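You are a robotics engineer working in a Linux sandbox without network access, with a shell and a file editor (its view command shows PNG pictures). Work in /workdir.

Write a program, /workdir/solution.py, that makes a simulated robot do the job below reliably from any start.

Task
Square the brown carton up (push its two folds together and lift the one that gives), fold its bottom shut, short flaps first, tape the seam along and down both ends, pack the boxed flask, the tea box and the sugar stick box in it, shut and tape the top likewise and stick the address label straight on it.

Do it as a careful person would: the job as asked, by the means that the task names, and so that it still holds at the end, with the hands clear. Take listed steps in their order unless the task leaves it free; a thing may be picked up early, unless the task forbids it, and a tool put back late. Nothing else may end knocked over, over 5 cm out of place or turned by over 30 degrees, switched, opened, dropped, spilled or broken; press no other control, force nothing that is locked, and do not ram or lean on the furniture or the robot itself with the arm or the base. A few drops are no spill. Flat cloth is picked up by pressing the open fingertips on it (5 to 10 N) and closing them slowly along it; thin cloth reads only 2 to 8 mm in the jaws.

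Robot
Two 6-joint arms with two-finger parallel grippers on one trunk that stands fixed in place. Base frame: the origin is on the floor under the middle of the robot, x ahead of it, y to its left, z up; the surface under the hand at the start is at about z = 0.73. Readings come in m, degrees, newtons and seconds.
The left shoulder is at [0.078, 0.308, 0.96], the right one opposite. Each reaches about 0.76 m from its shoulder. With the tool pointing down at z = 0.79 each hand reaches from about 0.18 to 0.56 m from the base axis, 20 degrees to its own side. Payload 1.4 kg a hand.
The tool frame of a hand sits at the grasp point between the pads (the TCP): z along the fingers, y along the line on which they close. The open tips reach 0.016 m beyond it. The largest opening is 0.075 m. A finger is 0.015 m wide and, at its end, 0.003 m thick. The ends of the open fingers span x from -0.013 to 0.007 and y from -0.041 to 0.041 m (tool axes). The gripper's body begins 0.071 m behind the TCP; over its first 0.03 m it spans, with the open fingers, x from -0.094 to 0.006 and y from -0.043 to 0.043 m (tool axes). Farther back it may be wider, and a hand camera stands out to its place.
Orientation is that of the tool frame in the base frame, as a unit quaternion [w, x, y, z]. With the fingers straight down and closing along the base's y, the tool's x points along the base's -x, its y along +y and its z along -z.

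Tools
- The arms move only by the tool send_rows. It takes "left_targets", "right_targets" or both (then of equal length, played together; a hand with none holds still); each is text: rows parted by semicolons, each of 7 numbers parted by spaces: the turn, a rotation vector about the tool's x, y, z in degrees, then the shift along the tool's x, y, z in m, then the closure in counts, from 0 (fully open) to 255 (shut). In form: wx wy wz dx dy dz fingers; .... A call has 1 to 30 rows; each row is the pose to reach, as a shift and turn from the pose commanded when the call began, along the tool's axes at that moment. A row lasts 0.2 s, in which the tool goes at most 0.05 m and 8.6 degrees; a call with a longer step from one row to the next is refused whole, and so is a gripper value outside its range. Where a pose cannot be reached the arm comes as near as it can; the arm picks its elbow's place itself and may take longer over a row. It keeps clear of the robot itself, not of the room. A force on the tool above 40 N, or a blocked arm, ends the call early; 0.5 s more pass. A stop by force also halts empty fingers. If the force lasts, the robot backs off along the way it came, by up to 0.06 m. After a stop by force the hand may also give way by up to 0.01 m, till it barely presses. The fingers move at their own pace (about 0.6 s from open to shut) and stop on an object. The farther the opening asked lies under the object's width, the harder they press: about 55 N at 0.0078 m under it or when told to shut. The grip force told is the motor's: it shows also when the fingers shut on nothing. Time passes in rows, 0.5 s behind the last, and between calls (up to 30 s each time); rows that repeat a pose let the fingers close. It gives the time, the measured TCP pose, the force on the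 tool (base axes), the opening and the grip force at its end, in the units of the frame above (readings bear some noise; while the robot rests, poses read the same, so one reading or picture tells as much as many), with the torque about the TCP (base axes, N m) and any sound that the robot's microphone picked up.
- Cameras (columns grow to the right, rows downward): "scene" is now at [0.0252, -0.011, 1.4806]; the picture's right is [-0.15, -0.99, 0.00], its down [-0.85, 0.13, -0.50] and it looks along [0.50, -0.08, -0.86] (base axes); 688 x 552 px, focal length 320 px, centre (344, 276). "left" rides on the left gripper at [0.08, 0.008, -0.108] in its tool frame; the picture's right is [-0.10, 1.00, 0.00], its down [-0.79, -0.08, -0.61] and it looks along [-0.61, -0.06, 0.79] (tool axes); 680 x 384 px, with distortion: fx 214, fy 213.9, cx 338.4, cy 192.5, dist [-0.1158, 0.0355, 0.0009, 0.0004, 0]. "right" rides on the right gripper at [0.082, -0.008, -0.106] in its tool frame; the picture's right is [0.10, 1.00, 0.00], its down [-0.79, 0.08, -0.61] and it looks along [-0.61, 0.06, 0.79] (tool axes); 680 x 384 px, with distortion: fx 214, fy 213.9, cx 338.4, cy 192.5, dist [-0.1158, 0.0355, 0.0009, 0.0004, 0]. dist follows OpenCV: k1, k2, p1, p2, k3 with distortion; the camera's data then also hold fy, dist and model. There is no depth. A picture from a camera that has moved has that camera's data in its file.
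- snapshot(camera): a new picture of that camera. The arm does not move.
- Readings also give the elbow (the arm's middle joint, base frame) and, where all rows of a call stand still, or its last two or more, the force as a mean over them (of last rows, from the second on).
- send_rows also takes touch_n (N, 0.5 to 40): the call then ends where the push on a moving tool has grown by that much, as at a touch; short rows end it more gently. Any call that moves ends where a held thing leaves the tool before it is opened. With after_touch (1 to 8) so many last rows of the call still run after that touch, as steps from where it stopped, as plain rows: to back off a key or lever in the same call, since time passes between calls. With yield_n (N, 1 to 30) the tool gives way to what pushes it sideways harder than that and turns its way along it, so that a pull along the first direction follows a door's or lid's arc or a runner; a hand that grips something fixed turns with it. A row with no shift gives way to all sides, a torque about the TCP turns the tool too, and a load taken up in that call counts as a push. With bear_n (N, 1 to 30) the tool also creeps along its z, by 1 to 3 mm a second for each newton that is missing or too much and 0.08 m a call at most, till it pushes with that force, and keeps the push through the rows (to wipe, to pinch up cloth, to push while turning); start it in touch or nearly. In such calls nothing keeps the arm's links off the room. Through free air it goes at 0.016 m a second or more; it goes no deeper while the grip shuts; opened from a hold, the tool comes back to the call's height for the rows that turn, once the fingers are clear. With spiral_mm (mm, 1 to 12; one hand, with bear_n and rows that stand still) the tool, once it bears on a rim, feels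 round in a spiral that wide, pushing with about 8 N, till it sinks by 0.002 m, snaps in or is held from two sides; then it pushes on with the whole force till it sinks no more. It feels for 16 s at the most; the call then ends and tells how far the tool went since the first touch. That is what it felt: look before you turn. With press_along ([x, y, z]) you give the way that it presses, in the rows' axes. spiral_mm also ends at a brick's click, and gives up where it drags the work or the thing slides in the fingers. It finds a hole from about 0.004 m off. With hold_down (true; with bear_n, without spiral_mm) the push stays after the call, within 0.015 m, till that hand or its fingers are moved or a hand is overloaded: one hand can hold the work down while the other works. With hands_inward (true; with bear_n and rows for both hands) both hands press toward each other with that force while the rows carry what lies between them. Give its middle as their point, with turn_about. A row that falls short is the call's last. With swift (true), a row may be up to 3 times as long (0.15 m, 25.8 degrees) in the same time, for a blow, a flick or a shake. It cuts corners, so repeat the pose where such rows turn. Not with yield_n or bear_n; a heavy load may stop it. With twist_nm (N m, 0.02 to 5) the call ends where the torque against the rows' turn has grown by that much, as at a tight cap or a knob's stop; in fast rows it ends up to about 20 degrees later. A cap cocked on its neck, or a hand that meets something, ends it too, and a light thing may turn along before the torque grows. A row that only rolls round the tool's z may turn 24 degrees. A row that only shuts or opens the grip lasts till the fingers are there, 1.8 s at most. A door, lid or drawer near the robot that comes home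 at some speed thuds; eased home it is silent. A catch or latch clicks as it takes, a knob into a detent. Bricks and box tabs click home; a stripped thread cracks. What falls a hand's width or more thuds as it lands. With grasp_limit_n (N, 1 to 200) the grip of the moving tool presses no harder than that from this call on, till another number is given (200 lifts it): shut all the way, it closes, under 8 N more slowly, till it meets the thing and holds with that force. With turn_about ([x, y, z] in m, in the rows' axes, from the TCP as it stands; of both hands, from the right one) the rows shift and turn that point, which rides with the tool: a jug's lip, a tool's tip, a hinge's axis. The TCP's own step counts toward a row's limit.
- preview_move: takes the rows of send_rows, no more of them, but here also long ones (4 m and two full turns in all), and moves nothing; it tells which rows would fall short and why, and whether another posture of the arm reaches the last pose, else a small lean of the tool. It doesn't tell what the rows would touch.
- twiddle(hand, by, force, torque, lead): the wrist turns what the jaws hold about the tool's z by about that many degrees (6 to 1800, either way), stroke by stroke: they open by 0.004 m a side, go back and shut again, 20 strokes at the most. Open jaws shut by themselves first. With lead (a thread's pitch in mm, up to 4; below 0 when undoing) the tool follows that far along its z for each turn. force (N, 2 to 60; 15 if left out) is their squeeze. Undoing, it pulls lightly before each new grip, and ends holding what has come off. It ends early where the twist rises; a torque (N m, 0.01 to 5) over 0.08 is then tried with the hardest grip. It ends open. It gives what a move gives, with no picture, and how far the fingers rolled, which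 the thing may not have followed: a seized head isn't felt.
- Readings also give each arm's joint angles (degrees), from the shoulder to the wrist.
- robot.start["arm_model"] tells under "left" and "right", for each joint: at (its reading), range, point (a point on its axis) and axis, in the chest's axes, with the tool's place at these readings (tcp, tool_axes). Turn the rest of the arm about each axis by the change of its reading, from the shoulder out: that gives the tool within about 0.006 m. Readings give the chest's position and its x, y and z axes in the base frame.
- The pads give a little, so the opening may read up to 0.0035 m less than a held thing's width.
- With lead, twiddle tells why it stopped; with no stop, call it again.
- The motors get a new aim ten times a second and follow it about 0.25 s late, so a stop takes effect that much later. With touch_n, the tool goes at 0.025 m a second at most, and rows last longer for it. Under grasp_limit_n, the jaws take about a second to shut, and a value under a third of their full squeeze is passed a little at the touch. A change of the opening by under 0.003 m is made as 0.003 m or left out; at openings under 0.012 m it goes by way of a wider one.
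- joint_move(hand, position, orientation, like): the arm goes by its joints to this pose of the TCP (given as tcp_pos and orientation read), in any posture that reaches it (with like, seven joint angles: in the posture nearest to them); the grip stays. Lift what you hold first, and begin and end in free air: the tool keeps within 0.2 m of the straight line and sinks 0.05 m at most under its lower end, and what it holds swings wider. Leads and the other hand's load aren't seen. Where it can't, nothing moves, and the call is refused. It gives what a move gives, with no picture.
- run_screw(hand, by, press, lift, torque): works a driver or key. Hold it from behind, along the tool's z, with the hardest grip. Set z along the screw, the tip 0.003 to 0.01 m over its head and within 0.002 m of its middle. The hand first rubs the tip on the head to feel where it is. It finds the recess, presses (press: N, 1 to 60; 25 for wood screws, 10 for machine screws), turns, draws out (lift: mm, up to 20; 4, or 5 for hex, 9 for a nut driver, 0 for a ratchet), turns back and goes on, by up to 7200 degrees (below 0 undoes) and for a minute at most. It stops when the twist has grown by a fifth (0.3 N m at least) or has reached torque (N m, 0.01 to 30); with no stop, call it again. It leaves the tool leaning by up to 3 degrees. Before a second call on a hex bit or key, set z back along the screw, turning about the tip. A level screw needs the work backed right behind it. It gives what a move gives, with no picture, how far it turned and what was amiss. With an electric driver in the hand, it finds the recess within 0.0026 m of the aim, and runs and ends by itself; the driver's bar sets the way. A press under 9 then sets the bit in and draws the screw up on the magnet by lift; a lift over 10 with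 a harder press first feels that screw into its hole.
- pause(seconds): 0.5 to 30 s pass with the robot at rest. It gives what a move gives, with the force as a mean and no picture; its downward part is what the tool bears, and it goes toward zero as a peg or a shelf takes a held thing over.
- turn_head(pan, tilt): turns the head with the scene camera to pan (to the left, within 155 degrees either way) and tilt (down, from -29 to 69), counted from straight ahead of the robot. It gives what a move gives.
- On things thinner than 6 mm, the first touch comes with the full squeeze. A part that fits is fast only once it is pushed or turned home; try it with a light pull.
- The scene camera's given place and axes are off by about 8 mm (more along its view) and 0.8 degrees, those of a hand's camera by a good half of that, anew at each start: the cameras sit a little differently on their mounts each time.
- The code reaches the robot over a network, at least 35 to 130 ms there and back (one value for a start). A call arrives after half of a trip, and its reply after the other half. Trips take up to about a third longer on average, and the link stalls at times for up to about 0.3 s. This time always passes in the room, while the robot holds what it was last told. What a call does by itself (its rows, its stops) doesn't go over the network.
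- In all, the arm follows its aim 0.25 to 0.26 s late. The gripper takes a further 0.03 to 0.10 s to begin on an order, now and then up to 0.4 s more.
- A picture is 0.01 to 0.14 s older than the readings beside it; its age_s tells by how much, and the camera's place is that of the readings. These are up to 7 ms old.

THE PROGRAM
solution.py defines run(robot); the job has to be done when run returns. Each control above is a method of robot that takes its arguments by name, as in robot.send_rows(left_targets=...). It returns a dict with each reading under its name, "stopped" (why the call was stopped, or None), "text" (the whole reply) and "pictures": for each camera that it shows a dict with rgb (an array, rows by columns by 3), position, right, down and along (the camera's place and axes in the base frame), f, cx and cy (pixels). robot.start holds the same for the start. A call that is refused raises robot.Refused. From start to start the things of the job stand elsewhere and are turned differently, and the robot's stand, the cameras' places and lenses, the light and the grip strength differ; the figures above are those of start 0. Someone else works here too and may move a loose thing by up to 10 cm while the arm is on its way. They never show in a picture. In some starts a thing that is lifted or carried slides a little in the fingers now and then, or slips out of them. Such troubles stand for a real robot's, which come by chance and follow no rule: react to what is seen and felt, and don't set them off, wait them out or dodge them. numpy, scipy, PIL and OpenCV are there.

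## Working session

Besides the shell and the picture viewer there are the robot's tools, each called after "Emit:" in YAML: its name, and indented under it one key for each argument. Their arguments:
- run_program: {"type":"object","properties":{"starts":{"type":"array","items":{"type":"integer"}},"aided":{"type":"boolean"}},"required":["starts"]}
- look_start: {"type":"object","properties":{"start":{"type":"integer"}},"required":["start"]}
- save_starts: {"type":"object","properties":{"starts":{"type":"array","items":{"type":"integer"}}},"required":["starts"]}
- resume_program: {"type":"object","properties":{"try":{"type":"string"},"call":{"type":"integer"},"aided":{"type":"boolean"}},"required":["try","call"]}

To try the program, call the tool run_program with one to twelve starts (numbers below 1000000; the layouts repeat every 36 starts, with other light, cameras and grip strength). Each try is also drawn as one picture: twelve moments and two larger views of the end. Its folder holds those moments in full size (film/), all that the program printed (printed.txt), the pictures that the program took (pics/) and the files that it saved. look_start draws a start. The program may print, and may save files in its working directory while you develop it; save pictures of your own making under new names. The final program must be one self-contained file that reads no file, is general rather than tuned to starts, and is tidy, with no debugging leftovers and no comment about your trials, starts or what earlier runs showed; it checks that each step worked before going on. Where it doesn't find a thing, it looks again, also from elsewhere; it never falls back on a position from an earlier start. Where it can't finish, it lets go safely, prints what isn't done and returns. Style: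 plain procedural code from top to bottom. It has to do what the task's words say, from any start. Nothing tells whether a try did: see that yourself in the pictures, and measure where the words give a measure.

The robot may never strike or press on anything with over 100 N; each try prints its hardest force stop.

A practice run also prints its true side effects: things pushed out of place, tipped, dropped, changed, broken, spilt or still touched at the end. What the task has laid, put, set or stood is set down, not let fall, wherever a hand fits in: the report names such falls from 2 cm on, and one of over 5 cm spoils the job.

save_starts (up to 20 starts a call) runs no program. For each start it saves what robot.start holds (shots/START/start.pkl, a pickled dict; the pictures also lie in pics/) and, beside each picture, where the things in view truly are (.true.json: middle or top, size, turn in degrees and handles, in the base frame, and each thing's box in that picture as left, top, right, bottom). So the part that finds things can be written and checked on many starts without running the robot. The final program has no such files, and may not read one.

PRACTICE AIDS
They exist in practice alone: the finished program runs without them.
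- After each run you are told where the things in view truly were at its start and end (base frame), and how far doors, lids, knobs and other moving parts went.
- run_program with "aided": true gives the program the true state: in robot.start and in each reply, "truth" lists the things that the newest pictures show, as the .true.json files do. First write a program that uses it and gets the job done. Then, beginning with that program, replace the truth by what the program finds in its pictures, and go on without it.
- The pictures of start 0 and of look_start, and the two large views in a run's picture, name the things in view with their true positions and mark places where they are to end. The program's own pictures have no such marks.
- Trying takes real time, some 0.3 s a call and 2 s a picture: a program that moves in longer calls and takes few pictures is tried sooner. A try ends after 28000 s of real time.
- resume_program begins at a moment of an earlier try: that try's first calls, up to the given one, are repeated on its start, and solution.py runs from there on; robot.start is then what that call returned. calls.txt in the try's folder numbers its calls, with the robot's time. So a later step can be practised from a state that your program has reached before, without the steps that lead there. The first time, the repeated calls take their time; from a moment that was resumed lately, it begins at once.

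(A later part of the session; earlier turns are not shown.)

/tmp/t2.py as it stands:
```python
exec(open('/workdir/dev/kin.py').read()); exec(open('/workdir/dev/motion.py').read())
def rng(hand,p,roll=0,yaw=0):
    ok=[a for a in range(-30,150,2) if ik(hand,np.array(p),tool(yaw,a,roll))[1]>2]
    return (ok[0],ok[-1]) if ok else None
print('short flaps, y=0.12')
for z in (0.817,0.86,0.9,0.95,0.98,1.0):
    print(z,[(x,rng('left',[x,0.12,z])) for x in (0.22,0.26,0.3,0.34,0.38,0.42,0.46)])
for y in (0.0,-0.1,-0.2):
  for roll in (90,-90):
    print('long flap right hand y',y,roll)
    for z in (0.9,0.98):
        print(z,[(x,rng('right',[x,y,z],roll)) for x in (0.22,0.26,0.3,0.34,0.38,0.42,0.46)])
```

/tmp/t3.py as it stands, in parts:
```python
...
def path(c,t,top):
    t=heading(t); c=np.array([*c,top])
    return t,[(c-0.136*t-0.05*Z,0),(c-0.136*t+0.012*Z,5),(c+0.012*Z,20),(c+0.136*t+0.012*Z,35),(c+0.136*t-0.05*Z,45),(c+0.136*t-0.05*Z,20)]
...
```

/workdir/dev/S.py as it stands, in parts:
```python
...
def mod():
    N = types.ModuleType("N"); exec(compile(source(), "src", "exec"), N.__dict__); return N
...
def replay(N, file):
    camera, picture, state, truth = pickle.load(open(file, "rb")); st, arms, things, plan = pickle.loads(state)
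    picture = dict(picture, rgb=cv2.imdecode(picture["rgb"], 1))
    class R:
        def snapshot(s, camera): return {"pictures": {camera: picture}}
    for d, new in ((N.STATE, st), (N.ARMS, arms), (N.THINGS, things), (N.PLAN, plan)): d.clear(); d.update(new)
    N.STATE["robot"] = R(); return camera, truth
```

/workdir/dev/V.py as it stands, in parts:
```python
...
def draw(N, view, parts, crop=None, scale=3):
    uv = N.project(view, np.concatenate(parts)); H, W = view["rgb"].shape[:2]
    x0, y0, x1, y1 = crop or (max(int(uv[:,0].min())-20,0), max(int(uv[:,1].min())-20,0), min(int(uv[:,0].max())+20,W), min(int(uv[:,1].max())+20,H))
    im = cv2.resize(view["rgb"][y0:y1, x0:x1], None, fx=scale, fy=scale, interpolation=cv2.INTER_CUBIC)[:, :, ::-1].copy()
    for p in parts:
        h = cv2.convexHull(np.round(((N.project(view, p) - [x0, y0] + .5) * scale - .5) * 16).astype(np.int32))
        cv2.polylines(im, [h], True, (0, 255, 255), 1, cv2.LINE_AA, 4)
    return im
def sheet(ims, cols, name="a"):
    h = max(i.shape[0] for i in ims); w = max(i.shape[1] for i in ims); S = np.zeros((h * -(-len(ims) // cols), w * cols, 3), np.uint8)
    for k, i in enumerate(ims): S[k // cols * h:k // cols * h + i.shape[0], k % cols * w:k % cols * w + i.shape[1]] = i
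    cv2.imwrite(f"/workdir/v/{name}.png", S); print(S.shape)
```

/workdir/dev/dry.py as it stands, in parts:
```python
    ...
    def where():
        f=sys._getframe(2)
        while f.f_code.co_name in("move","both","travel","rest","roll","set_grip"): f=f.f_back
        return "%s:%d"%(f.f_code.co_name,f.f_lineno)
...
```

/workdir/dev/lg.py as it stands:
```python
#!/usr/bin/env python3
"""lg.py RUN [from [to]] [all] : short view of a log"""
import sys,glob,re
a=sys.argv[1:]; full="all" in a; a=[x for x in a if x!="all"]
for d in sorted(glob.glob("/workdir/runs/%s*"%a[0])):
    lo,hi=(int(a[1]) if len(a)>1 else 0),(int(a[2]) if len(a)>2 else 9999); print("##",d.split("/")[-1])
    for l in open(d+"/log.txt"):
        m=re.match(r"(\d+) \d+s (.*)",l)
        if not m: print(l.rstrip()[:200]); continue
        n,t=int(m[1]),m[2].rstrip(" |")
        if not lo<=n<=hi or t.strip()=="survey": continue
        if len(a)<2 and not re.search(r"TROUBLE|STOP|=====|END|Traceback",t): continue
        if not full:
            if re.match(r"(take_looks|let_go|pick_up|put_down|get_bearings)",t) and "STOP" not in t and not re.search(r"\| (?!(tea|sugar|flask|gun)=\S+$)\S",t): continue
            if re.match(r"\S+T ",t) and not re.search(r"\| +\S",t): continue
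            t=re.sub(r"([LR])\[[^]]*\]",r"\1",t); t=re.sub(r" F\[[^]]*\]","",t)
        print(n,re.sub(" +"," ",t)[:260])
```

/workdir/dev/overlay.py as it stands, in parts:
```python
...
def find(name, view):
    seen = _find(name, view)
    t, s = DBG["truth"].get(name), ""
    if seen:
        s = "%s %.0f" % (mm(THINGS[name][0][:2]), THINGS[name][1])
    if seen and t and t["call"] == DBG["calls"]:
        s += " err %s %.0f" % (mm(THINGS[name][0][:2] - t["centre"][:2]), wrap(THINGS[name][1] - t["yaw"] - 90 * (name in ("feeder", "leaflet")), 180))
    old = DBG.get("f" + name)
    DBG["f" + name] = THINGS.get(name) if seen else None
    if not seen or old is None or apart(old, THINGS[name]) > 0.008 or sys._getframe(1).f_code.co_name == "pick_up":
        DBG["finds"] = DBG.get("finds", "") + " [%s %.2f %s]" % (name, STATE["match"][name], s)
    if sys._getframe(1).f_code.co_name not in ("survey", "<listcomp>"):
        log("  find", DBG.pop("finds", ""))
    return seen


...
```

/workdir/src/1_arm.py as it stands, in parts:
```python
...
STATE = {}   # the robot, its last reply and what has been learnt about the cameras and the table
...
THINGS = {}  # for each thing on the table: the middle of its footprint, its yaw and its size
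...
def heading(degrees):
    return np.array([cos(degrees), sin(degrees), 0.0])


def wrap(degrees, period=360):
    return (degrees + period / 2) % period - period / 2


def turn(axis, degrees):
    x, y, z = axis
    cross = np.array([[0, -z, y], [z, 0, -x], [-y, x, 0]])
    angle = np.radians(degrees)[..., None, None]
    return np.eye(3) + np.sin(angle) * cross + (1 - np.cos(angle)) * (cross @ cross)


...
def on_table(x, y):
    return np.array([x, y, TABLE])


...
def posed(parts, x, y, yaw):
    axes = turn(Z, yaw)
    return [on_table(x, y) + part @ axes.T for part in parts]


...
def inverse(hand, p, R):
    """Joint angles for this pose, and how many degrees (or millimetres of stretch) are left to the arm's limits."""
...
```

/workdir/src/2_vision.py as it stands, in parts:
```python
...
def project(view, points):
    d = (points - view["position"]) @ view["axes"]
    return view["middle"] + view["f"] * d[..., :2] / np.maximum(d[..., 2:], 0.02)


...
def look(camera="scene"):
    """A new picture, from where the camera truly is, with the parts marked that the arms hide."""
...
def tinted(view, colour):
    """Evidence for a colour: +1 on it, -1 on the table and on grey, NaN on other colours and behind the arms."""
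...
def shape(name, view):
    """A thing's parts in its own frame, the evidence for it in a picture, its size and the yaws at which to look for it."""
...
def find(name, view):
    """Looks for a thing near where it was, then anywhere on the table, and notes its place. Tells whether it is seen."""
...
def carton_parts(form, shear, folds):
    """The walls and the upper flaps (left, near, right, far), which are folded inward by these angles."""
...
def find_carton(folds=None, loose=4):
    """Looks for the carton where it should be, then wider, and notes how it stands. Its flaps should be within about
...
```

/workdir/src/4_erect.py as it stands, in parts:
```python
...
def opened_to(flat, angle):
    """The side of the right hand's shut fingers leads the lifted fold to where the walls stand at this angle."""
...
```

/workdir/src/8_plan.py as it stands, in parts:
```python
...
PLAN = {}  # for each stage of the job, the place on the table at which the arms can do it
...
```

Emit:
run_program:
  starts: [22,2,9]
  aided: true

```text
start 22: the program ran to its end; ended at 275 s after 145 calls; force stops 0; side effects: none; picture: runs/093_start22/film.png
truly, at the start (base frame, m): brown carton middle [0.445, -0.163, 0.732], turned -85.0 degrees; boxed flask middle [0.38, 0.192, 0.757], turned -95.0 degrees; brown carton inside top [0.401, -0.167, 0.818], turned -85.0 degrees; tea box middle [0.498, 0.166, 0.751], turned -114.0 degrees; sugar stick box middle [0.627, 0.003, 0.747], turned 144.0 degrees; address label middle [0.614, 0.207, 0.805], turned -104.0 degrees; brown carton left bottom flap middle [0.353, -0.136, 0.739], turned to 0.0 degrees (shut 90.0, open 0.0); brown carton front bottom flap middle [0.352, -0.171, 0.732], turned to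 0.0 degrees (shut 90.0, open 0.0); brown carton left wall middle [0.442, -0.128, 0.739], turned to 2.0 degrees (shut 90.0, open 0.0); brown carton back bottom flap middle [0.366, -0.34, 0.742], turned to 0.0 degrees (shut 90.0, open 0.0); brown carton left top flap middle [0.532, -0.12, 0.739], turned to 0.0 degrees (shut 90.0, open 0.0); brown carton back wall middle [0.459, -0.332, 0.742], turned to 178.0 degrees (shut 90.0, open 0.0); brown carton front top flap middle [0.539, -0.155, 0.732], turned to 0.0 degrees (shut 90.0, open 0.0); brown carton back top flap middle [0.553, -0.324, 0.742], turned to 0.0 degrees (shut 90.0, open 0.0)
truly, at the end (base frame, m): brown carton middle [0.353, -0.121, 0.866], turned -78.0 degrees; boxed flask middle [0.344, 0.309, 0.757], turned 96.0 degrees; brown carton inside top [0.438, -0.104, 0.911], turned -78.0 degrees; tea box middle [0.542, 0.363, 0.751], turned 101.0 degrees; sugar stick box middle [0.447, 0.29, 0.747], turned 118.0 degrees; address label middle [0.614, 0.207, 0.805], turned -104.0 degrees; red tape gun middle [0.427, -0.507, 0.759], turned 64.0 degrees; brown carton right bottom flap middle [0.464, -0.24, 0.956], turned to -0.0 degrees (shut 90.0, open 0.0); brown carton right wall middle [0.464, -0.24, 0.866], turned to 78.5 degrees (shut 90.0, open 0.0)
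truly, parts that move: brown carton left bottom flap turns from 90 (shut) to 0 (open) degrees: 0 at the start, 0 to 0 on the way, 0 at the end; brown carton front bottom flap turns from 90 (shut) to 0 (open) degrees: 0 at the start, 0 to 0 on the way, 0 at the end; brown carton left wall turns from 90 (shut) to 0 (open) degrees: 2 at the start, 2 to 106.3 on the way, 78.5 at the end; brown carton back bottom flap turns from 90 (shut) to 0 (open) degrees: 0 at the start, -7.7 to 11.4 on the way, 1.4 at the end; brown carton left top flap turns from 90 (shut) to 0 (open) degrees: 0 at the start, 0 to 0 on the way, 0 at the end; brown carton back wall turns from 90 (shut) to 0 (open) degrees: 178 at the start, 73.7 to 178 on the way, 101.5 at the end; brown carton front top flap turns from 90 (shut) to 0 (open) degrees: 0 at the start, 0 to 4.9 on the way, 1.1 at the end; brown carton back top flap turns from 90 (shut) to 0 (open) degrees: 0 at the start, 0 to 0.2 on the way, 0.2 at the end
folding the bottom's short flaps: the carton isn't seen bottom up
folding the bottom's short flaps: the carton isn't seen bottom up
folding the bottom's short flaps: the carton isn't seen bottom up
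folding the bottom's short flaps: the carton isn't seen bottom up
Not done: folding the bottom's short flaps, shutting and taping the bottom, laying the carton on its end, standing the carton upright, packing the flask, packing the tea, packing the sugar, folding the top's short flaps, shutting and taping the top, putting the gun back, sticking the label on

start 2: the program ran to its end; ended at 245 s after 140 calls; force stops 0; side effects: none; picture: runs/093_start2/film.png
truly, at the start (base frame, m): boxed flask middle [0.399, 0.099, 0.757], turned 90.0 degrees; brown carton inside top [0.493, -0.215, 0.818], turned -90.0 degrees; tea box middle [0.518, 0.171, 0.751], turned 33.0 degrees; sugar stick box middle [0.548, -0.028, 0.747], turned 0.0 degrees; address label middle [0.663, 0.06, 0.805], turned -90.0 degrees; brown carton front bottom flap middle [0.444, -0.215, 0.732], turned to 0.0 degrees (shut 90.0, open 0.0); brown carton left bottom flap middle [0.448, -0.18, 0.739], turned to 0.0 degrees (shut 90.0, open 0.0); brown carton back bottom flap middle [0.444, -0.385, 0.742], turned to 0.0 degrees (shut 90.0, open 0.0); brown carton left wall middle [0.538, -0.18, 0.739], turned to 2.0 degrees (shut 90.0, open 0.0); brown carton back wall middle [0.538, -0.385, 0.742], turned to 178.0 degrees (shut 90.0, open 0.0); brown carton left top flap middle [0.628, -0.18, 0.739], turned to 0.0 degrees (shut 90.0, open 0.0); brown carton front top flap middle [0.632, -0.215, 0.732], turned to 0.0 degrees (shut 90.0, open 0.0); brown carton back top flap middle [0.632, -0.385, 0.742], turned to 0.0 degrees (shut 90.0, open 0.0)
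truly, at the end (base frame, m): brown carton middle [0.377, -0.133, 0.866], turned -86.0 degrees; boxed flask middle [0.598, 0.276, 0.757], turned 131.0 degrees; brown carton inside top [0.464, -0.127, 0.911], turned -86.0 degrees; tea box middle [0.488, 0.178, 0.751], turned -1.0 degrees; sugar stick box middle [0.431, 0.264, 0.747], turned 11.0 degrees; address label middle [0.663, 0.06, 0.805], turned -90.0 degrees; red tape gun middle [0.46, -0.448, 0.759], turned 64.0 degrees; brown carton right bottom flap middle [0.472, -0.262, 0.956], turned to -0.0 degrees (shut 90.0, open 0.0); brown carton right wall middle [0.472, -0.262, 0.866], turned to 81.0 degrees (shut 90.0, open 0.0)
truly, parts that move: brown carton front bottom flap turns from 90 (shut) to 0 (open) degrees: 0 at the start, 0 to 0.4 on the way, 0.4 at the end; brown carton left bottom flap turns from 90 (shut) to 0 (open) degrees: 0 at the start, 0 to 0 on the way, 0 at the end; brown carton back bottom flap turns from 90 (shut) to 0 (open) degrees: 0 at the start, -7.4 to 10.3 on the way, 1.4 at the end; brown carton left wall turns from 90 (shut) to 0 (open) degrees: 2 at the start, 2 to 111 on the way, 81 at the end; brown carton back wall turns from 90 (shut) to 0 (open) degrees: 178 at the start, 69 to 178 on the way, 99 at the end; brown carton left top flap turns from 90 (shut) to 0 (open) degrees: 0 at the start, 0 to 1.3 on the way, 0.9 at the end; brown carton front top flap turns from 90 (shut) to 0 (open) degrees: 0 at the start, 0 to 4.9 on the way, 1.6 at the end; brown carton back top flap turns from 90 (shut) to 0 (open) degrees: 0 at the start, -1.2 to 0 on the way, -0.2 at the end
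folding the bottom's short flaps: the carton isn't seen bottom up
folding the bottom's short flaps: the carton isn't seen bottom up
folding the bottom's short flaps: the carton isn't seen bottom up
folding the bottom's short flaps: the carton isn't seen bottom up
Not done: folding the bottom's short flaps, shutting and taping the bottom, laying the carton on its end, standing the carton upright, packing the flask, packing the tea, packing the sugar, folding the top's short flaps, shutting and taping the top, putting the gun back, sticking the label on

start 9: the program ran to its end; ended at 152 s after 87 calls; force stops 0; side effects: wp carton right is still touched; wp carton back is still touched; picture: runs/093_start9/film.png
truly, at the start (base frame, m): boxed flask middle [0.378, 0.195, 0.757], turned -90.0 degrees; brown carton inside top [0.487, -0.056, 0.818], turned -95.0 degrees; tea box middle [0.504, 0.3, 0.751], turned 173.0 degrees; sugar stick box middle [0.498, 0.122, 0.747], turned 0.0 degrees; address label middle [0.613, 0.21, 0.805], turned -90.0 degrees; brown carton back bottom flap middle [0.422, -0.22, 0.742], turned to 0.0 degrees (shut 90.0, open 0.0); brown carton front bottom flap middle [0.438, -0.051, 0.732], turned to 0.0 degrees (shut 90.0, open 0.0); brown carton left bottom flap middle [0.445, -0.016, 0.739], turned to 0.0 degrees (shut 90.0, open 0.0); brown carton back wall middle [0.515, -0.229, 0.742], turned to 178.0 degrees (shut 90.0, open 0.0); brown carton left wall middle [0.535, -0.025, 0.739], turned to 2.0 degrees (shut 90.0, open 0.0); brown carton back top flap middle [0.609, -0.238, 0.742], turned to 0.0 degrees (shut 90.0, open 0.0); brown carton left top flap middle [0.624, -0.033, 0.739], turned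 to 0.0 degrees (shut 90.0, open 0.0); label feeder middle [0.639, 0.21, 0.767], turned -90.0 degrees
truly, at the end (base frame, m): brown carton middle [0.445, -0.007, 0.732], turned -85.0 degrees; boxed flask middle [0.361, 0.357, 0.757], turned -54.0 degrees; tea box middle [0.514, 0.293, 0.751], turned 162.0 degrees; sugar stick box middle [0.511, 0.4, 0.747], turned 11.0 degrees; address label middle [0.613, 0.21, 0.805], turned -90.0 degrees; brown carton right wall middle [0.455, -0.112, 0.818], turned to 100.6 degrees (shut 90.0, open 0.0); brown carton back wall middle [0.442, 0.025, 0.903], turned to 79.4 degrees (shut 90.0, open 0.0); brown carton right bottom flap middle [0.365, -0.121, 0.817], turned to -0.0 degrees (shut 90.0, open 0.0); brown carton back bottom flap middle [0.348, 0.016, 0.903], turned to 0.0 degrees (shut 90.0, open 0.0); brown carton back top flap middle [0.535, 0.034, 0.903], turned to 0.0 degrees (shut 90.0, open 0.0); brown carton front bottom flap middle [0.351, -0.016, 0.732], turned to 0.0 degrees (shut 90.0, open 0.0); brown carton front top flap middle [0.538, 0.002, 0.732], turned to 0.0 degrees (shut 90.0, open 0.0); brown carton left wall middle [0.432, 0.13, 0.817], turned to 100.6 degrees (shut 90.0, open 0.0); brown carton left bottom flap middle [0.342, 0.122, 0.817], turned to 0.0 degrees (shut 90.0, open 0.0); brown carton left top flap middle [0.521, 0.139, 0.817], turned to 0.0 degrees (shut 90.0, open 0.0); label feeder middle [0.639, 0.21, 0.767], turned -90.0 degrees
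truly, parts that move: brown carton back bottom flap turns from 90 (shut) to 0 (open) degrees: 0 at the start, 0 to 0 on the way, 0 at the end; brown carton front bottom flap turns from 90 (shut) to 0 (open) degrees: 0 at the start, 0 to 0 on the way, 0 at the end; brown carton left bottom flap turns from 90 (shut) to 0 (open) degrees: 0 at the start, 0 to 0 on the way, 0 at the end; brown carton back wall turns from 90 (shut) to 0 (open) degrees: 178 at the start, 79 to 178 on the way, 79.4 at the end; brown carton left wall turns from 90 (shut) to 0 (open) degrees: 2 at the start, 2 to 101 on the way, 100.6 at the end; brown carton back top flap turns from 90 (shut) to 0 (open) degrees: 0 at the start, 0 to 0 on the way, 0 at the end; brown carton left top flap turns from 90 (shut) to 0 (open) degrees: 0 at the start, 0 to 0 on the way, 0 at the end; brown carton front top flap turns from 90 (shut) to 0 (open) degrees: 0 at the start, 0 to 0 on the way, 0 at the end
squaring the carton: the right arm doesn't reach
py", line 26, in check
    raise Trouble(complaint)
<run_path>.Trouble: the right arm doesn't reach
```

```bash
cd /workdir && python3 dev/lg.py 093_start22 0 125; python3 dev/lg.py 093_start9 55 90
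```

```text
## 093_start22
0 ===== 0 finding the things real 0s
5  survey [feeder 0.70 [633,201] -13] [flask 0.81 [378,193] 85 err [-2,1] -0] [flat 0.86 [447,-248] 5] [gun 0.82 [530,-544] 14 err [-1,5] -0] [leaflet 0.82 [854,-126] 7] [sugar 0.79 [625,3] 144 err [-2,0] -0] [tea 0.72 [496,166] 65 err [-2,0] -1]
17  calib left 1217 [0.5,-0.1,0.6,-0.2,1.0,-5.4] [1,-5,6] [1,-3,0,2,5,0]
29  calib right 1294 [-0.3,0.1,0.8,0.2,0.9,-1.1] [3,4,3] [-3,-3,4,-6,5,4]
29 ===== 1 squaring the carton real 37s
30  plan gun=[420,-500]65(0.8) shut upright=[435,-190]5(0.8) tape upright=[510,-50]49(0.8) shut bottom up=[415,-110]12(0.8) tape bottom up=[490,-70]61(0.8) pack=[420,-60]35(0.8) on end=[430,-110]0(0.8) square=[407,-148]5(0.8) 7.2s
32  find [tea 0.81 [493,163] -115 err [-5,-3] -1]
44  find [flask 0.71 [378,220] -96 err [-2,28] -1]
46  survey [flask 0.80 [378,193] -95 err [-2,1] -0] [tea 0.73 [541,364] 101 err [-1,1] 0]
59  find [sugar 0.81 [629,0] -36 err [2,-3] -0]
70  survey [flask 0.69 [342,311] 96 err [-2,2] 0] [sugar 0.84 [446,291] -63 err [-1,1] -1]
72 drag:889 |R e[3,2,5] r0 o75.0
73 drag:893 |R e[-2,0,2] r0 o75.0
74 drag:894 |R e[5,-4,2] r1 o75.0 | C=[412,-83,732,-81,0]
75 drag:895 |R e[-3,-6,-8] r1 o75.0
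77  survey [flat 0.88 [421,-167] 9]
80 pop_open:949 |L e[0,3,2] r0 o0.6 |R e[0,-1,2] r1 o19.3
81 pop_open:951 |L e[0,0,2] r0 o0.3 |R e[-2,-1,-1] r1 o19.3
82 pop_open:954 |L e[0,0,2] r0 o0.0 |R e[2,1,1] r1 o18.8 | C=[409,-65,732,-81,0]
83 pop_open:959 |L e[-1,-1,3] r1 o0.0 |R e[-1,2,-5] r2 o18.8 | C=[407,-62,764,-82,16] lw=11
84 pop_open:961 |L e[-1,-1,3] r1 o0.0 |R e[-8,20,1] r5 o19.0 | C=[407,-66,748,-82,8] lw=35
85 pop_open:961 |L e[-1,-2,3] r1 o0.0 |R e[-17,39,3] r10 o19.3 | C=[405,-67,740,-83,3] lw=50
86 pop_open:963 |L e[0,-1,3] r1 o0.0 |R e[0,3,5] r1 o0.0 | C=[407,-68,733,-82,1] lw=103
87 pop_open:964 |L e[4,-1,-6] r1 o0.6 |R e[0,4,5] r1 o0.0
88 square_carton:980 |R e[-1,18,0] r3 o0.0 | C=[412,-94,732,-83,0] lw=106
89 square_carton:982 |R e[1,0,-3] r1 o0.0 | lw=80
92  carton square_carton:984 lying 0.80 [410,-96] 7 shear -9 [0,0,0,0] in [368,-100,818] -83
92 ===== 2 standing the carton bottom up real 181s
94  carton prepare:1620 lying 0.80 [410,-96] 7 shear -9 [0,0,0,0] in [368,-100,818] -83
94  plan 0.1s
95  carton stand_up:1008 lying 0.80 [410,-97] 7 shear -9 [0,0,0,0] in [368,-100,818] -83
97 stand_up:1015 |R e[-1,2,-3] r0 o14.3 | C=[429,-90,778,-84,21]
98 stand_up:1016 |R e[3,3,4] r1 o3.4 | C=[422,-90,780,-84,24] kb=-7 ft=4
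99 stand_up:1018 |R e[1,2,3] r1 o3.1 | C=[286,-134,850,-78,60] kb=-2 ft=1 lw=77
100 stand_up:1019 |R e[4,3,12] r2 o3.1 | C=[316,-129,861,-78,76] kb=11
101 stand_up:1021 |R e[2,1,1] r0 o75.0 | kb=1
103  carton stand_up:1024 bottom up 0.70 [446,-125] 14 shear -13 [0,3,4,-22] err [8,-21] 2
103 ===== 3 laying the gun ready real 205s
106  find [gun 0.81 [544,-543] 15 err [13,6] 1]
117  survey [gun 0.77 [420,-501] 67 err [-7,6] 3]
117 ===== 4 folding the bottom's short flaps real 228s
120  carton prepare:1620 bottom up 0.69 [446,-125] 14 shear -13 [0,3,4,-22] err [8,-21] 2
124 ===== 4 folding the bottom's short flaps real 235s
## 093_start9
65  survey [flask 0.70 [362,361] -54 err [1,4] 0] [sugar 0.75 [515,407] 11 err [4,7] -0] [tea 0.69 [518,297] -18 err [4,4] 0]
67 drag:889 |R e[2,0,4] r1 o75.1
68 drag:893 |R e[-1,0,0] r0 o74.8
69 drag:894 |R e[5,3,1] r1 o74.8 | C=[452,-24,732,-84,0]
70 drag:895 |R e[-3,-2,-7] r1 o75.1
72  survey [flat 0.89 [461,-109] 7]
75 pop_open:949 |L e[1,0,2] r0 o0.0 |R e[2,-2,2] r0 o19.1
76 pop_open:951 |L e[-1,0,0] r0 o0.0 |R e[-1,-1,-2] r0 o19.1
77 pop_open:954 |L e[-1,1,0] r0 o0.0 |R e[0,0,1] r0 o18.6 | C=[450,-9,732,-84,0]
78 pop_open:959 |L e[0,3,1] r1 o0.0 |R e[-6,3,-8] r2 o18.6 | C=[448,1,770,-85,19] lw=2
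79 pop_open:961 |L e[0,2,1] r1 o0.0 |R e[-6,6,-6] r2 o18.6 | C=[448,0,766,-85,16] lw=8
80 pop_open:961 |L e[0,2,1] r1 o0.0 |R e[-15,33,-2] r7 o18.8 | C=[446,-5,742,-87,5] lw=43
81 pop_open:963 |L e[0,2,1] r0 o0.0 |R e[-4,2,6] r1 o0.0 | C=[445,-6,733,-85,1] lw=101
82 pop_open:964 |L e[1,-1,-5] r1 o0.0 |R e[-4,2,6] r1 o0.0
82 TROUBLE command:202 the right arm doesn't reach
83 square_carton:980 |R e[-4,2,6] r1 o0.0 | STOP the right arm doesn't reach
85 TROUBLE command:202 the right arm doesn't reach
86 let_go:1652 |R e[-4,3,6] r1 o0.0 | STOP the right arm doesn't reach
87 Traceback [('run',1916),('run',1683),('let_go',1652),('move',263),('follow',1788),('follow',1777),('follow',229),('command',202),('check',1872),('check',26)] Trouble("the right arm doesn't reach")
87 END real 139s
```

```bash
cd /workdir && ls runs/093_start22/dbg | head -80 | tr '\n' ' '; cat dev/S.py dev/V.py dev/t2.py
```

```text
004_scene_calibrate_scene.jpg 005_scene_get_bearings.jpg 007_left_take_looks.jpg 009_left_take_looks.jpg 011_left_take_looks.jpg 013_left_take_looks.jpg 015_left_take_looks.jpg 017_scene_get_bearings.jpg 019_right_take_looks.jpg 021_right_take_looks.jpg 023_right_take_looks.jpg 025_right_take_looks.jpg 027_right_take_looks.jpg 029_scene_get_bearings.jpg 030_scene_prepare.jpg 032_left_pick_up.jpg 044_left_pick_up.jpg 046_scene_pick_up.jpg 059_left_pick_up.jpg 070_scene_prepare.jpg 077_scene_square_carton.jpg 092_scene_square_carton.jpg 093_scene_prepare.jpg 094_scene_prepare.jpg 095_scene_stand_up.jpg 103_scene_stand_up.jpg 104_scene_ready_gun.jpg 106_right_pick_up.jpg 117_scene_ready_gun.jpg 118_scene_prepare.jpg 119_scene_prepare.jpg 120_scene_prepare.jpg 125_scene_prepare.jpg 126_scene_prepare.jpg 127_scene_prepare.jpg 132_scene_prepare.jpg 133_scene_prepare.jpg 134_scene_prepare.jpg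 139_scene_prepare.jpg 140_scene_prepare.jpg 141_scene_prepare.jpg ck_0.pkl ck_103.pkl ck_117.pkl ck_124.pkl ck_131.pkl ck_138.pkl ck_29.pkl ck_92.pkl look_004.pkl look_005.pkl look_007.pkl look_009.pkl look_011.pkl look_013.pkl look_015.pkl look_017.pkl look_019.pkl look_021.pkl look_023.pkl look_025.pkl look_027.pkl look_029.pkl look_030.pkl look_032.pkl look_044.pkl look_046.pkl look_059.pkl look_070.pkl look_077.pkl look_092.pkl look_093.pkl look_094.pkl look_095.pkl look_103.pkl look_104.pkl look_106.pkl look_117.pkl look_118.pkl look_119.pkl """offline access to the source"""
import types, glob, pickle, json, cv2, numpy as np
from cam import load
from V import sheet, draw
def source(): return "".join(open(f).read() for f in sorted(glob.glob("/workdir/src/[0-9]_*.py")))
def mod():
    N = types.ModuleType("N"); exec(compile(source(), "src", "exec"), N.__dict__); return N
class Still:
    """a robot that shows given pictures"""
    def __init__(s, last, files): s.start = last; s.files = files
    def snapshot(s, camera): return dict(s.start, pictures={camera: load(s.files[camera])})
    def turn_head(s, **k): pass
def replay(N, file):
    camera, picture, state, truth = pickle.load(open(file, "rb")); st, arms, things, plan = pickle.loads(state)
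    picture = dict(picture, rgb=cv2.imdecode(picture["rgb"], 1))
    class R:
        def snapshot(s, camera): return {"pictures": {camera: picture}}
    for d, new in ((N.STATE, st), (N.ARMS, arms), (N.THINGS, things), (N.PLAN, plan)): d.clear(); d.update(new)
    N.STATE["robot"] = R(); return camera, truth
import types, pickle, glob, json, cv2, numpy as np
from cam import load
def mod(*files):
    N = types.ModuleType("N"); N.MOCK = True; exec("".join(open("/workdir/dev/"+f).read() for f in files), N.__dict__); return N
def shots(run):
    LOG, SHOTS = pickle.load(open(f"/workdir/runs/{run}/log.pkl", "rb"))
    files = sorted(glob.glob(f"/workdir/runs/{run}/pics/*.png"), key=lambda f: int(f.split("/")[-1].split("_")[0]))[-len(SHOTS):]
    return list(zip(files, SHOTS))
def draw(N, view, parts, crop=None, scale=3):
    uv = N.project(view, np.concatenate(parts)); H, W = view["rgb"].shape[:2]
    x0, y0, x1, y1 = crop or (max(int(uv[:,0].min())-20,0), max(int(uv[:,1].min())-20,0), min(int(uv[:,0].max())+20,W), min(int(uv[:,1].max())+20,H))
    im = cv2.resize(view["rgb"][y0:y1, x0:x1], None, fx=scale, fy=scale, interpolation=cv2.INTER_CUBIC)[:, :, ::-1].copy()
    for p in parts:
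        h = cv2.convexHull(np.round(((N.project(view, p) - [x0, y0] + .5) * scale - .5) * 16).astype(np.int32))
        cv2.polylines(im, [h], True, (0, 255, 255), 1, cv2.LINE_AA, 4)
    return im
def sheet(ims, cols, name="a"):
    h = max(i.shape[0] for i in ims); w = max(i.shape[1] for i in ims); S = np.zeros((h * -(-len(ims) // cols), w * cols, 3), np.uint8)
    for k, i in enumerate(ims): S[k // cols * h:k // cols * h + i.shape[0], k % cols * w:k % cols * w + i.shape[1]] = i
    cv2.imwrite(f"/workdir/v/{name}.png", S); print(S.shape)
from S import *
from V import shots
import sys,time
N=mod(); ims=[]; rng=np.random.default_rng(0)
S=shots('084_start22'); N.begin(Still(S[1][1][1],{"scene":S[1][0]})); N.calibrate_scene(); mount=N.STATE["mount"]["scene"]; tc=dict(N.STATE["table colour"]); edges=N.STATE["edges"]
for arg in sys.argv[1:]:
    run,_,ks=arg.partition(":"); S=[s for s in shots(run+"_start22")]; T={}
    ks=[int(k)%len(S) for k in ks.split(",")] if ks else range(len(S))
    for k,(f,(cam,last,seen)) in enumerate(S):
        T.update(seen)
        if k not in ks or cam!="scene" or "brown carton" not in T: continue
        N.begin(Still(last,{"scene":f})); N.STATE["mount"]["scene"]=mount; N.STATE["table colour"]=dict(tc); N.STATE["edges"]=edges
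        c=T["brown carton"]; m=np.array(c["centre"]); b=np.array(T["back wall"]["centre"]); z=m[2]; th=T["left wall"].get("now",90)
        form="lying" if z<.74 else "upright" if z<.79 else "on end" if z<.858 else "bottom up"
        if form=="lying": mid=m; yaw=c["yaw"]+90; folds=N.OPEN
        elif form=="on end": mid=(m+b)/2; d=b-m; yaw=N.wrap(np.degrees(np.arctan2(d[1],d[0]))+90,180); mid=mid-0.0425*N.heading(yaw); folds=N.OPEN
        else:
            mid=(m+b)/2; yaw=(c["yaw"]+90+60)%180-60; folds=np.zeros(4); w="top" if form=="upright" else "bottom"
            for n in("front","back","left","right"):
                t=T.get("%s %s flap"%(n,w))
                if t:
                    wall=T.get(n+" wall",c); d=np.array(wall["centre"])-mid
                    folds[(3 if d@N.heading(yaw)>0 else 1) if n in("front","back") else (0 if d@N.heading(yaw+90)>0 else 2)]=t["now"]
        N.note_carton(form,mid[:2]+rng.normal(size=2)*.01,yaw+rng.normal()*5,folds+rng.normal(size=4)*5); t=time.time()
        try: cc,y,sh=N.find_carton()
        except N.Trouble as e: print(run,k,form,e,N.STATE["match"]); cc,y,sh=mid,yaw,0
        print(run,k,form,"m%.2f"%N.STATE["match"]["carton"],((cc-mid)[:2]*1000).round(),round(y-yaw,1),"shear",round(sh),th-90,N.STATE["folds"].round() if form in N.RIM else "",np.round(folds) if form in N.RIM else "","%.1fs"%(time.time()-t))
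        v=N.look(); w=dict(v,rgb=np.where(v["hidden"][...,None],v["rgb"]//2+np.uint8([60,0,0]),v["rgb"]))
        u=N.project(v,np.r_[mid[:2],.83]).astype(int); ims.append(draw(N,w,N.posed(N.carton_parts(form,sh,N.STATE["folds"]),*cc[:2],y),(u[0]-90,u[1]-90,u[0]+90,u[1]+90),1.6))
sheet(ims[:20],5)
```

```bash
cd /workdir/dev && cat > fc.py <<'EOF'
"""fc.py RUN:CALL ... : replays find_carton on saved looks and draws the result"""
from S import *
import sys
N=mod(); ims=[]
for arg in sys.argv[1:]:
    run,_,ks=arg.partition(":")
    for k in ks.split(","):
        cam,T=replay(N,glob.glob(f"/workdir/runs/{run}*/dbg/look_{int(k):03d}.pkl")[0]); N.STATE["match"]={}
        last={}; lo=N.locate
        def locate(*a): last["x"],m=lo(*a); return last["x"],m
        N.locate=locate
        try: N.find_carton()
        except N.Trouble as e: print(e)
        N.locate=lo; x=last["x"]; form=N.STATE["form"]
        tr=""
        if "C" in T and "back wall" in T:
            mid=(np.array(T["C"]["centre"])+T["back wall"]["centre"])/2; tr="err %s %.0f"%(((x[:2]-mid[:2])*1000).round(),N.wrap(x[2]-T["C"]["yaw"]-90,180))
        print(run,k,form,"m%.2f"%N.STATE["match"]["carton"],(x[:2]*1000).round(),x[2:].round(),tr,{n:round(t["now"]) for n,t in T.items() if "now" in t})
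        v=N.look(); w=dict(v,rgb=np.where(v["hidden"][...,None],v["rgb"]//2+np.uint8([60,0,0]),v["rgb"]))
        u=N.project(v,np.r_[x[:2],.83]).astype(int); c=(u[0]-100,u[1]-100,u[0]+100,u[1]+100)
        ims.append(draw(N,w,N.posed(N.carton_parts(form,x[3],x[4:]),*x[:3]),c,2.2))
        e=N.tinted(v,N.BROWN); e=np.where(np.isnan(e)[...,None],[0,0,200],(np.nan_to_num(e)[...,None]*127+128)*np.ones(3)).astype(np.uint8)
        ims.append(draw(N,dict(v,rgb=e),[N.posed(N.carton_parts(form,x[3],x[4:]),*x[:3])[0][:1]],c,2.2))
sheet(ims,4)
EOF
python3 fc.py 093_start22:103,120 093_start2:$(ls ../runs/093_start2/dbg | grep -o '^[0-9]*_scene_stand_up' | tail -1 | cut -d_ -f1)
```

```text
093_start22 103 bottom up m0.70 [ 446. -125.] [ 14. -13.   0.   3.   4. -22.]  {'right bottom flap': 0, 'right wall': 78}
the carton isn't seen bottom up
093_start22 120 bottom up m0.69 [ 445. -126.] [ 13. -14.   2.   2.   4. -29.]  {'right bottom flap': 0, 'right wall': 78}
093_start2 098 bottom up m0.73 [ 468. -144.] [  5. -10.   0.  -0.   2.   5.]  {'right bottom flap': 0, 'right wall': 81}
(880, 1760, 3)
```

View /workdir/v/a.png

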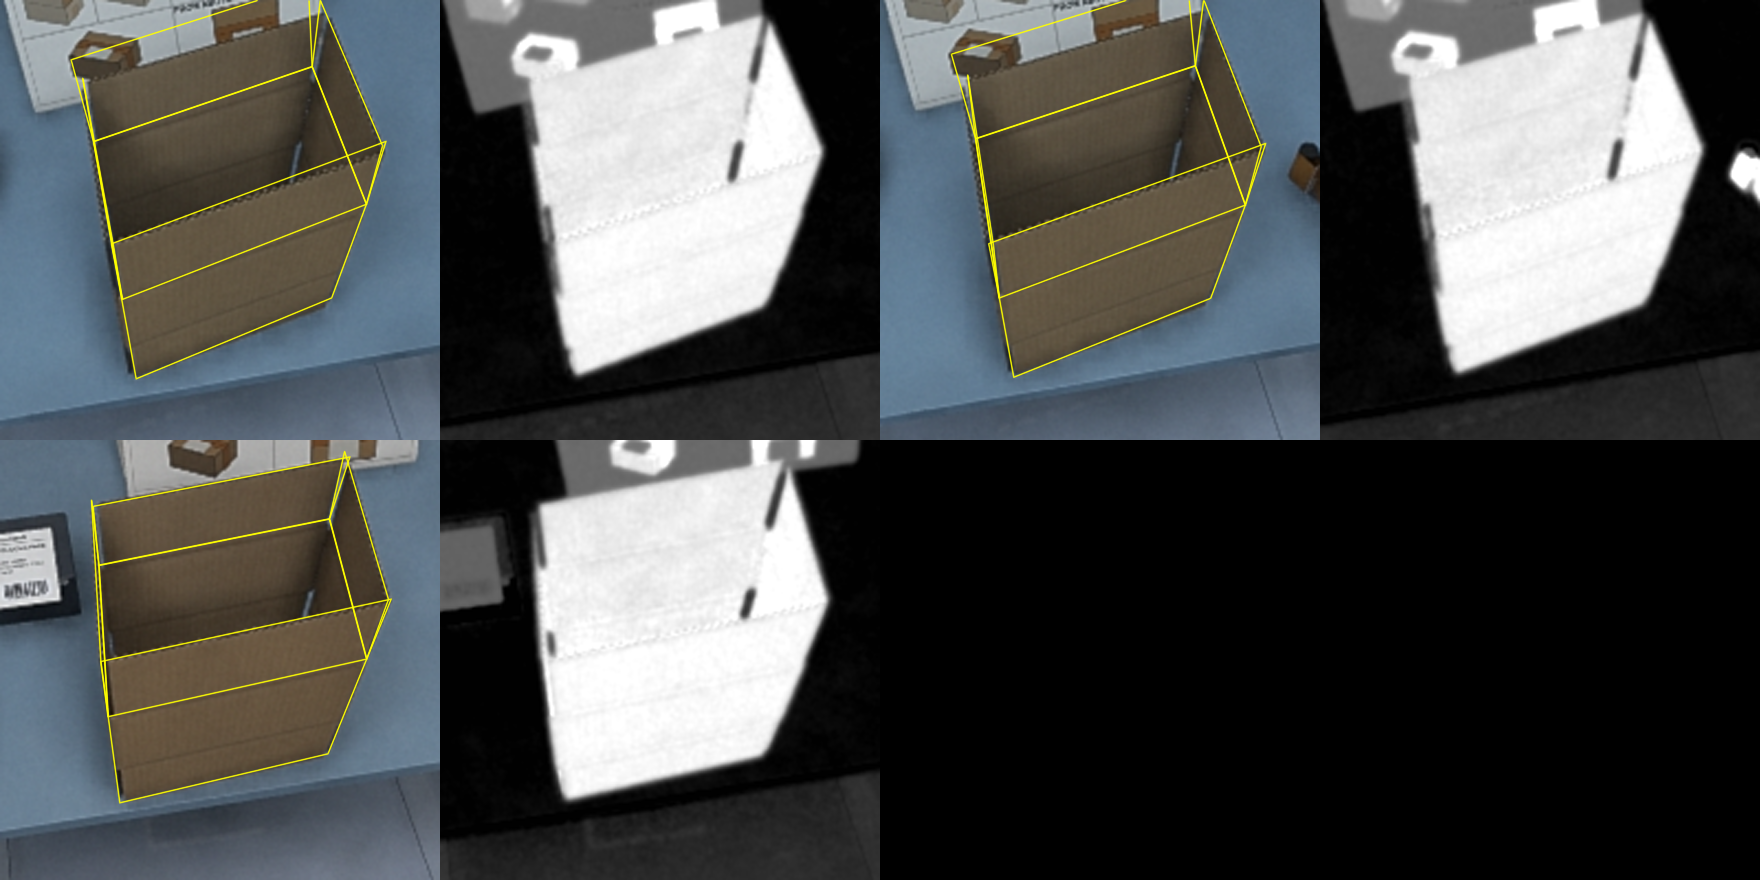

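```bash
cd /workdir && grep -h "plan" runs/093_start9/log.txt runs/093_start2/log.txt | cut -c1-400; python3 dev/lg.py 093_start2/ 0 0; sed -n 1,200p runs/093_start2/log.txt | grep -E "calib|find|drag|pop_open|square_carton|stand_up|survey \[" | cut -c1-230 | sed -E 's/ F\[[^]]*\]//g'
```

```text
30 47s   plan gun=[420,-500]65(0.8) shut upright=[475,-150]5(0.8) tape upright=[530,-50]49(0.7) shut bottom up=[435,-150]5(0.8) tape bottom up=[490,-90]61(0.8) pack=[420,-60]35(0.8) on end=[430,-110]0(0.8) square=[444,-105]15(0.5) 7.7s
30 45s   plan gun=[460,-440]65(0.8) shut upright=[455,-150]5(0.8) tape upright=[490,-110]55(0.8) shut bottom up=[435,-130]5(0.8) tape bottom up=[490,-70]61(0.5) pack=[420,-40]35(0.8) on end=[410,-110]0(0.8) square=[475,-244]0(0.8) 6.4s
89 167s   plan 0.4s
## calls.txt
0 0s ===== 0 finding the things real 0s
17 28s   calib left 1151 [-0.1,-0.1,0.5,-1.5,-1.1,-2.5] [-5,-2,5] [1,4,-3,3,-1,-1]
29 45s   calib right 1381 [-0.3,0.4,0.4,0.8,0.4,2.4] [5,-4,3] [1,-8,-4,-12,4,1]
32 56s   find  [sugar 0.86 [548,-34] -0 err [0,-6] -0]
43 77s   find  [flask 0.67 [397,97] -91 err [-2,-2] -1]
54 94s   find  [tea 0.84 [519,166] 33 err [1,-5] -0]
66 113s drag:888T |R[532,-304,811] e[0,0,3] r1 o75.0 |  
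67 115s drag:889 |R[534,-304,778] e[2,0,5] r1 o75.0 |  
68 116s drag:893 |R[531,-303,758] e[-1,0,0] r1 o74.9 |  
69 119s drag:894 |R[481,-247,758] e[9,-4,1] r2 o75.0 | C=[500,-175,732,-90,0]  
70 121s drag:895 |R[470,-245,810] e[-2,-1,-8] r1 o75.0 |  
71 124s square_carton:975T |R[200,-562,1016] e[0,-2,-4] r0 o75.0 |  
73 130s pop_open:947T |L[491,-27,806] e[-2,2,2] r1 o0.1 |  
74 133s pop_open:948T |R[491,-504,812] e[1,-2,2] r1 o19.6 |  
75 134s pop_open:949 |L[491,-27,760] e[-1,2,1] r0 o0.1 |R[490,-505,768] e[1,-2,4] r1 o19.6 |  
76 136s pop_open:951 |L[492,-29,747] e[-1,1,3] r0 o0.0 |R[490,-503,749] e[1,-1,-1] r0 o19.4 |  
77 139s pop_open:954 |L e[-1,1,3] r1 o0.0 |R[492,-465,749] e[2,2,0] r0 o19.0 | C=[500,-156,732,-90,0]  
78 142s pop_open:959 |L[491,-28,748] e[-1,1,4] r1 o0.0 |R[490,-437,882] e[0,3,-8] r1 o19.0 | C=[499,-150,764,-91,16] lw=10  
79 144s pop_open:961 |L[491,-28,748] e[-2,0,4] r1 o0.0 |R[490,-434,885] e[0,7,-5] r2 o19.0 | lw=15  
80 146s pop_open:961 |L[491,-29,748] e[-1,0,4] r1 o0.0 |R[483,-394,889] e[-7,47,-1] r9 o19.4 | C=[496,-156,736,-92,2] lw=54  
81 150s pop_open:963 |L[491,-28,748] e[-1,1,4] r1 o0.0 |R[496,-240,915] e[0,4,5] r1 o0.0 | lw=102  
82 152s pop_open:964 |L[492,112,917] e[0,-2,-7] r1 o0.1 |R e[0,4,5] r1 o0.0 | C=[497,-157,732,-91,0]  
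83 158s square_carton:980 |R[497,-260,909] e[2,19,-4] r3 o0.0 | C=[497,-196,732,-93,0] lw=111  
84 160s square_carton:982 |R[498,-307,952] e[0,3,-7] r1 o0.0 | lw=81  
85 164s square_carton:983T |L[203,560,1020] e[3,0,0] r0 o74.6 | lw=79  
86 167s square_carton:983T |R[200,-561,1020] e[0,-1,0] r0 o75.0 |  
87 167s   carton square_carton:984 lying 0.76 [498,-203] -3 shear -8 [0,0,0,0] in [453,-194,818] -93 
90 167s   carton stand_up:1008 lying 0.76 [498,-203] -3 shear -8 [0,0,0,0] in [453,-194,818] -93 
91 174s stand_up:1014T |R[337,-196,926] e[-2,-1,-2] r1 o50.1 |  
92 178s stand_up:1015 |R[461,-200,992] e[-1,1,-1] r0 o14.4 | C=[513,-195,780,-94,22]  
93 178s stand_up:1016 |R[466,-200,1000] e[2,1,4] r1 o3.2 | C=[506,-192,781,-95,24] kb=-7 ft=4  
94 181s stand_up:1018 |R[395,-133,1050] e[4,1,5] r2 o3.1 | C=[309,-134,849,-87,59] kb=-2 ft=1  
95 183s stand_up:1019 |R[456,-126,1027] e[6,3,15] r4 o3.1 | C=[337,-135,859,-87,74] kb=10 lw=82  
96 187s stand_up:1021 |R[500,-125,1038] e[2,-1,2] r0 o75.0 | kb=1  
97 192s stand_up:1023T |R[202,-561,1022] e[2,-1,2] r1 o75.0 |  
98 192s   carton stand_up:1024 bottom up 0.73 [468,-144] 5 shear -10 [0,0,2,5] err [4,-17] 1 
101 195s   find  [gun 0.77 [606,-648] 12 err [14,3] 2]Traceback (most recent call last):
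  File "/workdir/dev/lg.py", line 7, in <module>
    for l in open(d+"/log.txt"):
             ~~~~^^^^^^^^^^^^^^
NotADirectoryError: [Errno 20] Not a directory: '/workdir/runs/093_start2/calls.txt/log.txt'
```

```bash
cd /workdir/dev && cat > /tmp/a.py <<'EOF'
import sys; sys.path.insert(0,'/workdir/dev')
from S import *
N=mod(); replay(N,'/workdir/runs/093_start9/dbg/look_072.pkl')
for flat in ((N.on_table(.461,-.109),7),N.PLAN["square"]):
    flat=(flat[0]+0.018*N.heading(flat[1]+90),flat[1]); print(flat)
    for a in (60,90,105,115,125,135,145):
        w=N.opened_to(flat,a); q,m=N.inverse("right",*w[:2]); print(a,w[0].round(3),q.round(),round(m))
EOF
python3 /tmp/a.py
```

```text
(array([ 0.45880635, -0.09113417,  0.73      ]), 7)
60 [ 0.473 -0.212  0.889] [14. 36. 77. 59. 96.  7.] 31
90 [ 0.462 -0.127  0.913] [ 32.  47.  56.  77. 116.  23.] 14
105 [ 0.456 -0.083  0.908] [ 40.  54.  48.  81. 127.  29.] 10
115 [ 0.452 -0.055  0.898] [ 44.  61.  37.  87. 130.  33.] 4
125 [ 0.449 -0.03   0.884] [ 48.  76.  14.  99. 134.  36.] -8
135 [ 0.446 -0.008  0.865] [ 50.  78.  14.  98. 134.  39.] -14
145 [0.444 0.011 0.843] [ 51.  81.  14.  97. 134.  41.] -24
(array([ 0.43901978, -0.08769768,  0.73      ]), np.float64(15.0))
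60 [ 0.47  -0.206  0.889] [16. 35. 79. 58. 95. -0.] 33
90 [ 0.447 -0.123  0.913] [ 34.  40.  67.  69. 116.  16.] 21
105 [ 0.435 -0.08   0.908] [ 43.  44.  65.  70. 127.  23.] 21
115 [ 0.428 -0.053  0.898] [ 47.  49.  61.  72. 131.  26.] 19
125 [ 0.421 -0.028  0.884] [ 51.  54.  55.  74. 135.  30.] 17
135 [ 0.415 -0.007  0.865] [ 53.  61.  48.  78. 134.  33.] 13
145 [0.41  0.011 0.843] [ 55.  67.  40.  80. 134.  35.] 11
```

```bash
cd /workdir/dev && cat > ft.py <<'EOF'
"""ft.py name RUN:CALL ... : replays find on saved looks and draws the result"""
from S import *
import sys
N=mod(); ims=[]; name=sys.argv[1]
for arg in sys.argv[2:]:
    run,_,ks=arg.partition(":")
    for k in ks.split(","):
        cam,T=replay(N,glob.glob(f"/workdir/runs/{run}/dbg/look_{int(k):03d}.pkl")[0]); N.STATE["match"]={}
        v=N.look(cam); seen=N.find(name,v); c,yaw,_=N.THINGS[name]; tr=""
        if name in T: tr="err %s %.1f"%((((c[:2]-T[name]["centre"][:2])@N.turn(N.Z,yaw)[:2,:2])*1000).round(),N.wrap(yaw-T[name]["yaw"],180))
        print(run,k,cam,"m%.2f"%N.STATE["match"][name],(c[:2]*1000).round(),round(yaw),tr)
        parts,e=N.shape(name,v)[:2]; parts=N.posed(parts,*c[:2],yaw)
        w=dict(v,rgb=np.where(v["hidden"][...,None],v["rgb"]//2+np.uint8([60,0,0]),v["rgb"]))
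        u=N.project(v,c+[0,0,.03]).astype(int); r=60 if cam=="scene" else 180; u=np.clip(u,r,np.array(v["rgb"].shape[1::-1])-r); cr=(u[0]-r,u[1]-r,u[0]+r,u[1]+r)
        if name in T and "true" in sys.argv[0]: parts=N.posed(N.shape(name,v)[0],*T[name]["centre"][:2],T[name]["yaw"])
        ims.append(draw(N,w,parts,cr,210/r))
        e=np.where(np.isnan(e)[...,None],[0,0,200],(np.nan_to_num(e)[...,None]*127+128)*np.ones(3)).astype(np.uint8)
        ims.append(draw(N,dict(v,rgb=e),[parts[0][:1]],cr,210/r))
sheet(ims,4)
EOF
cp ft.py fttrue.py; python3 fttrue.py gun 093_start22:104,106,117 093_start2:101
```

```text
093_start22 104 scene m0.82 [ 530. -543.] 15 err [0. 6.] 0.5
093_start22 106 right m0.81 [ 544. -543.] 15 err [14.  2.] 1.0
093_start22 117 scene m0.77 [ 420. -501.] 67 err [3. 9.] 3.4
093_start2 101 right m0.77 [ 606. -648.] 12 err [14. -0.] 2.4
(840, 1680, 3)
```

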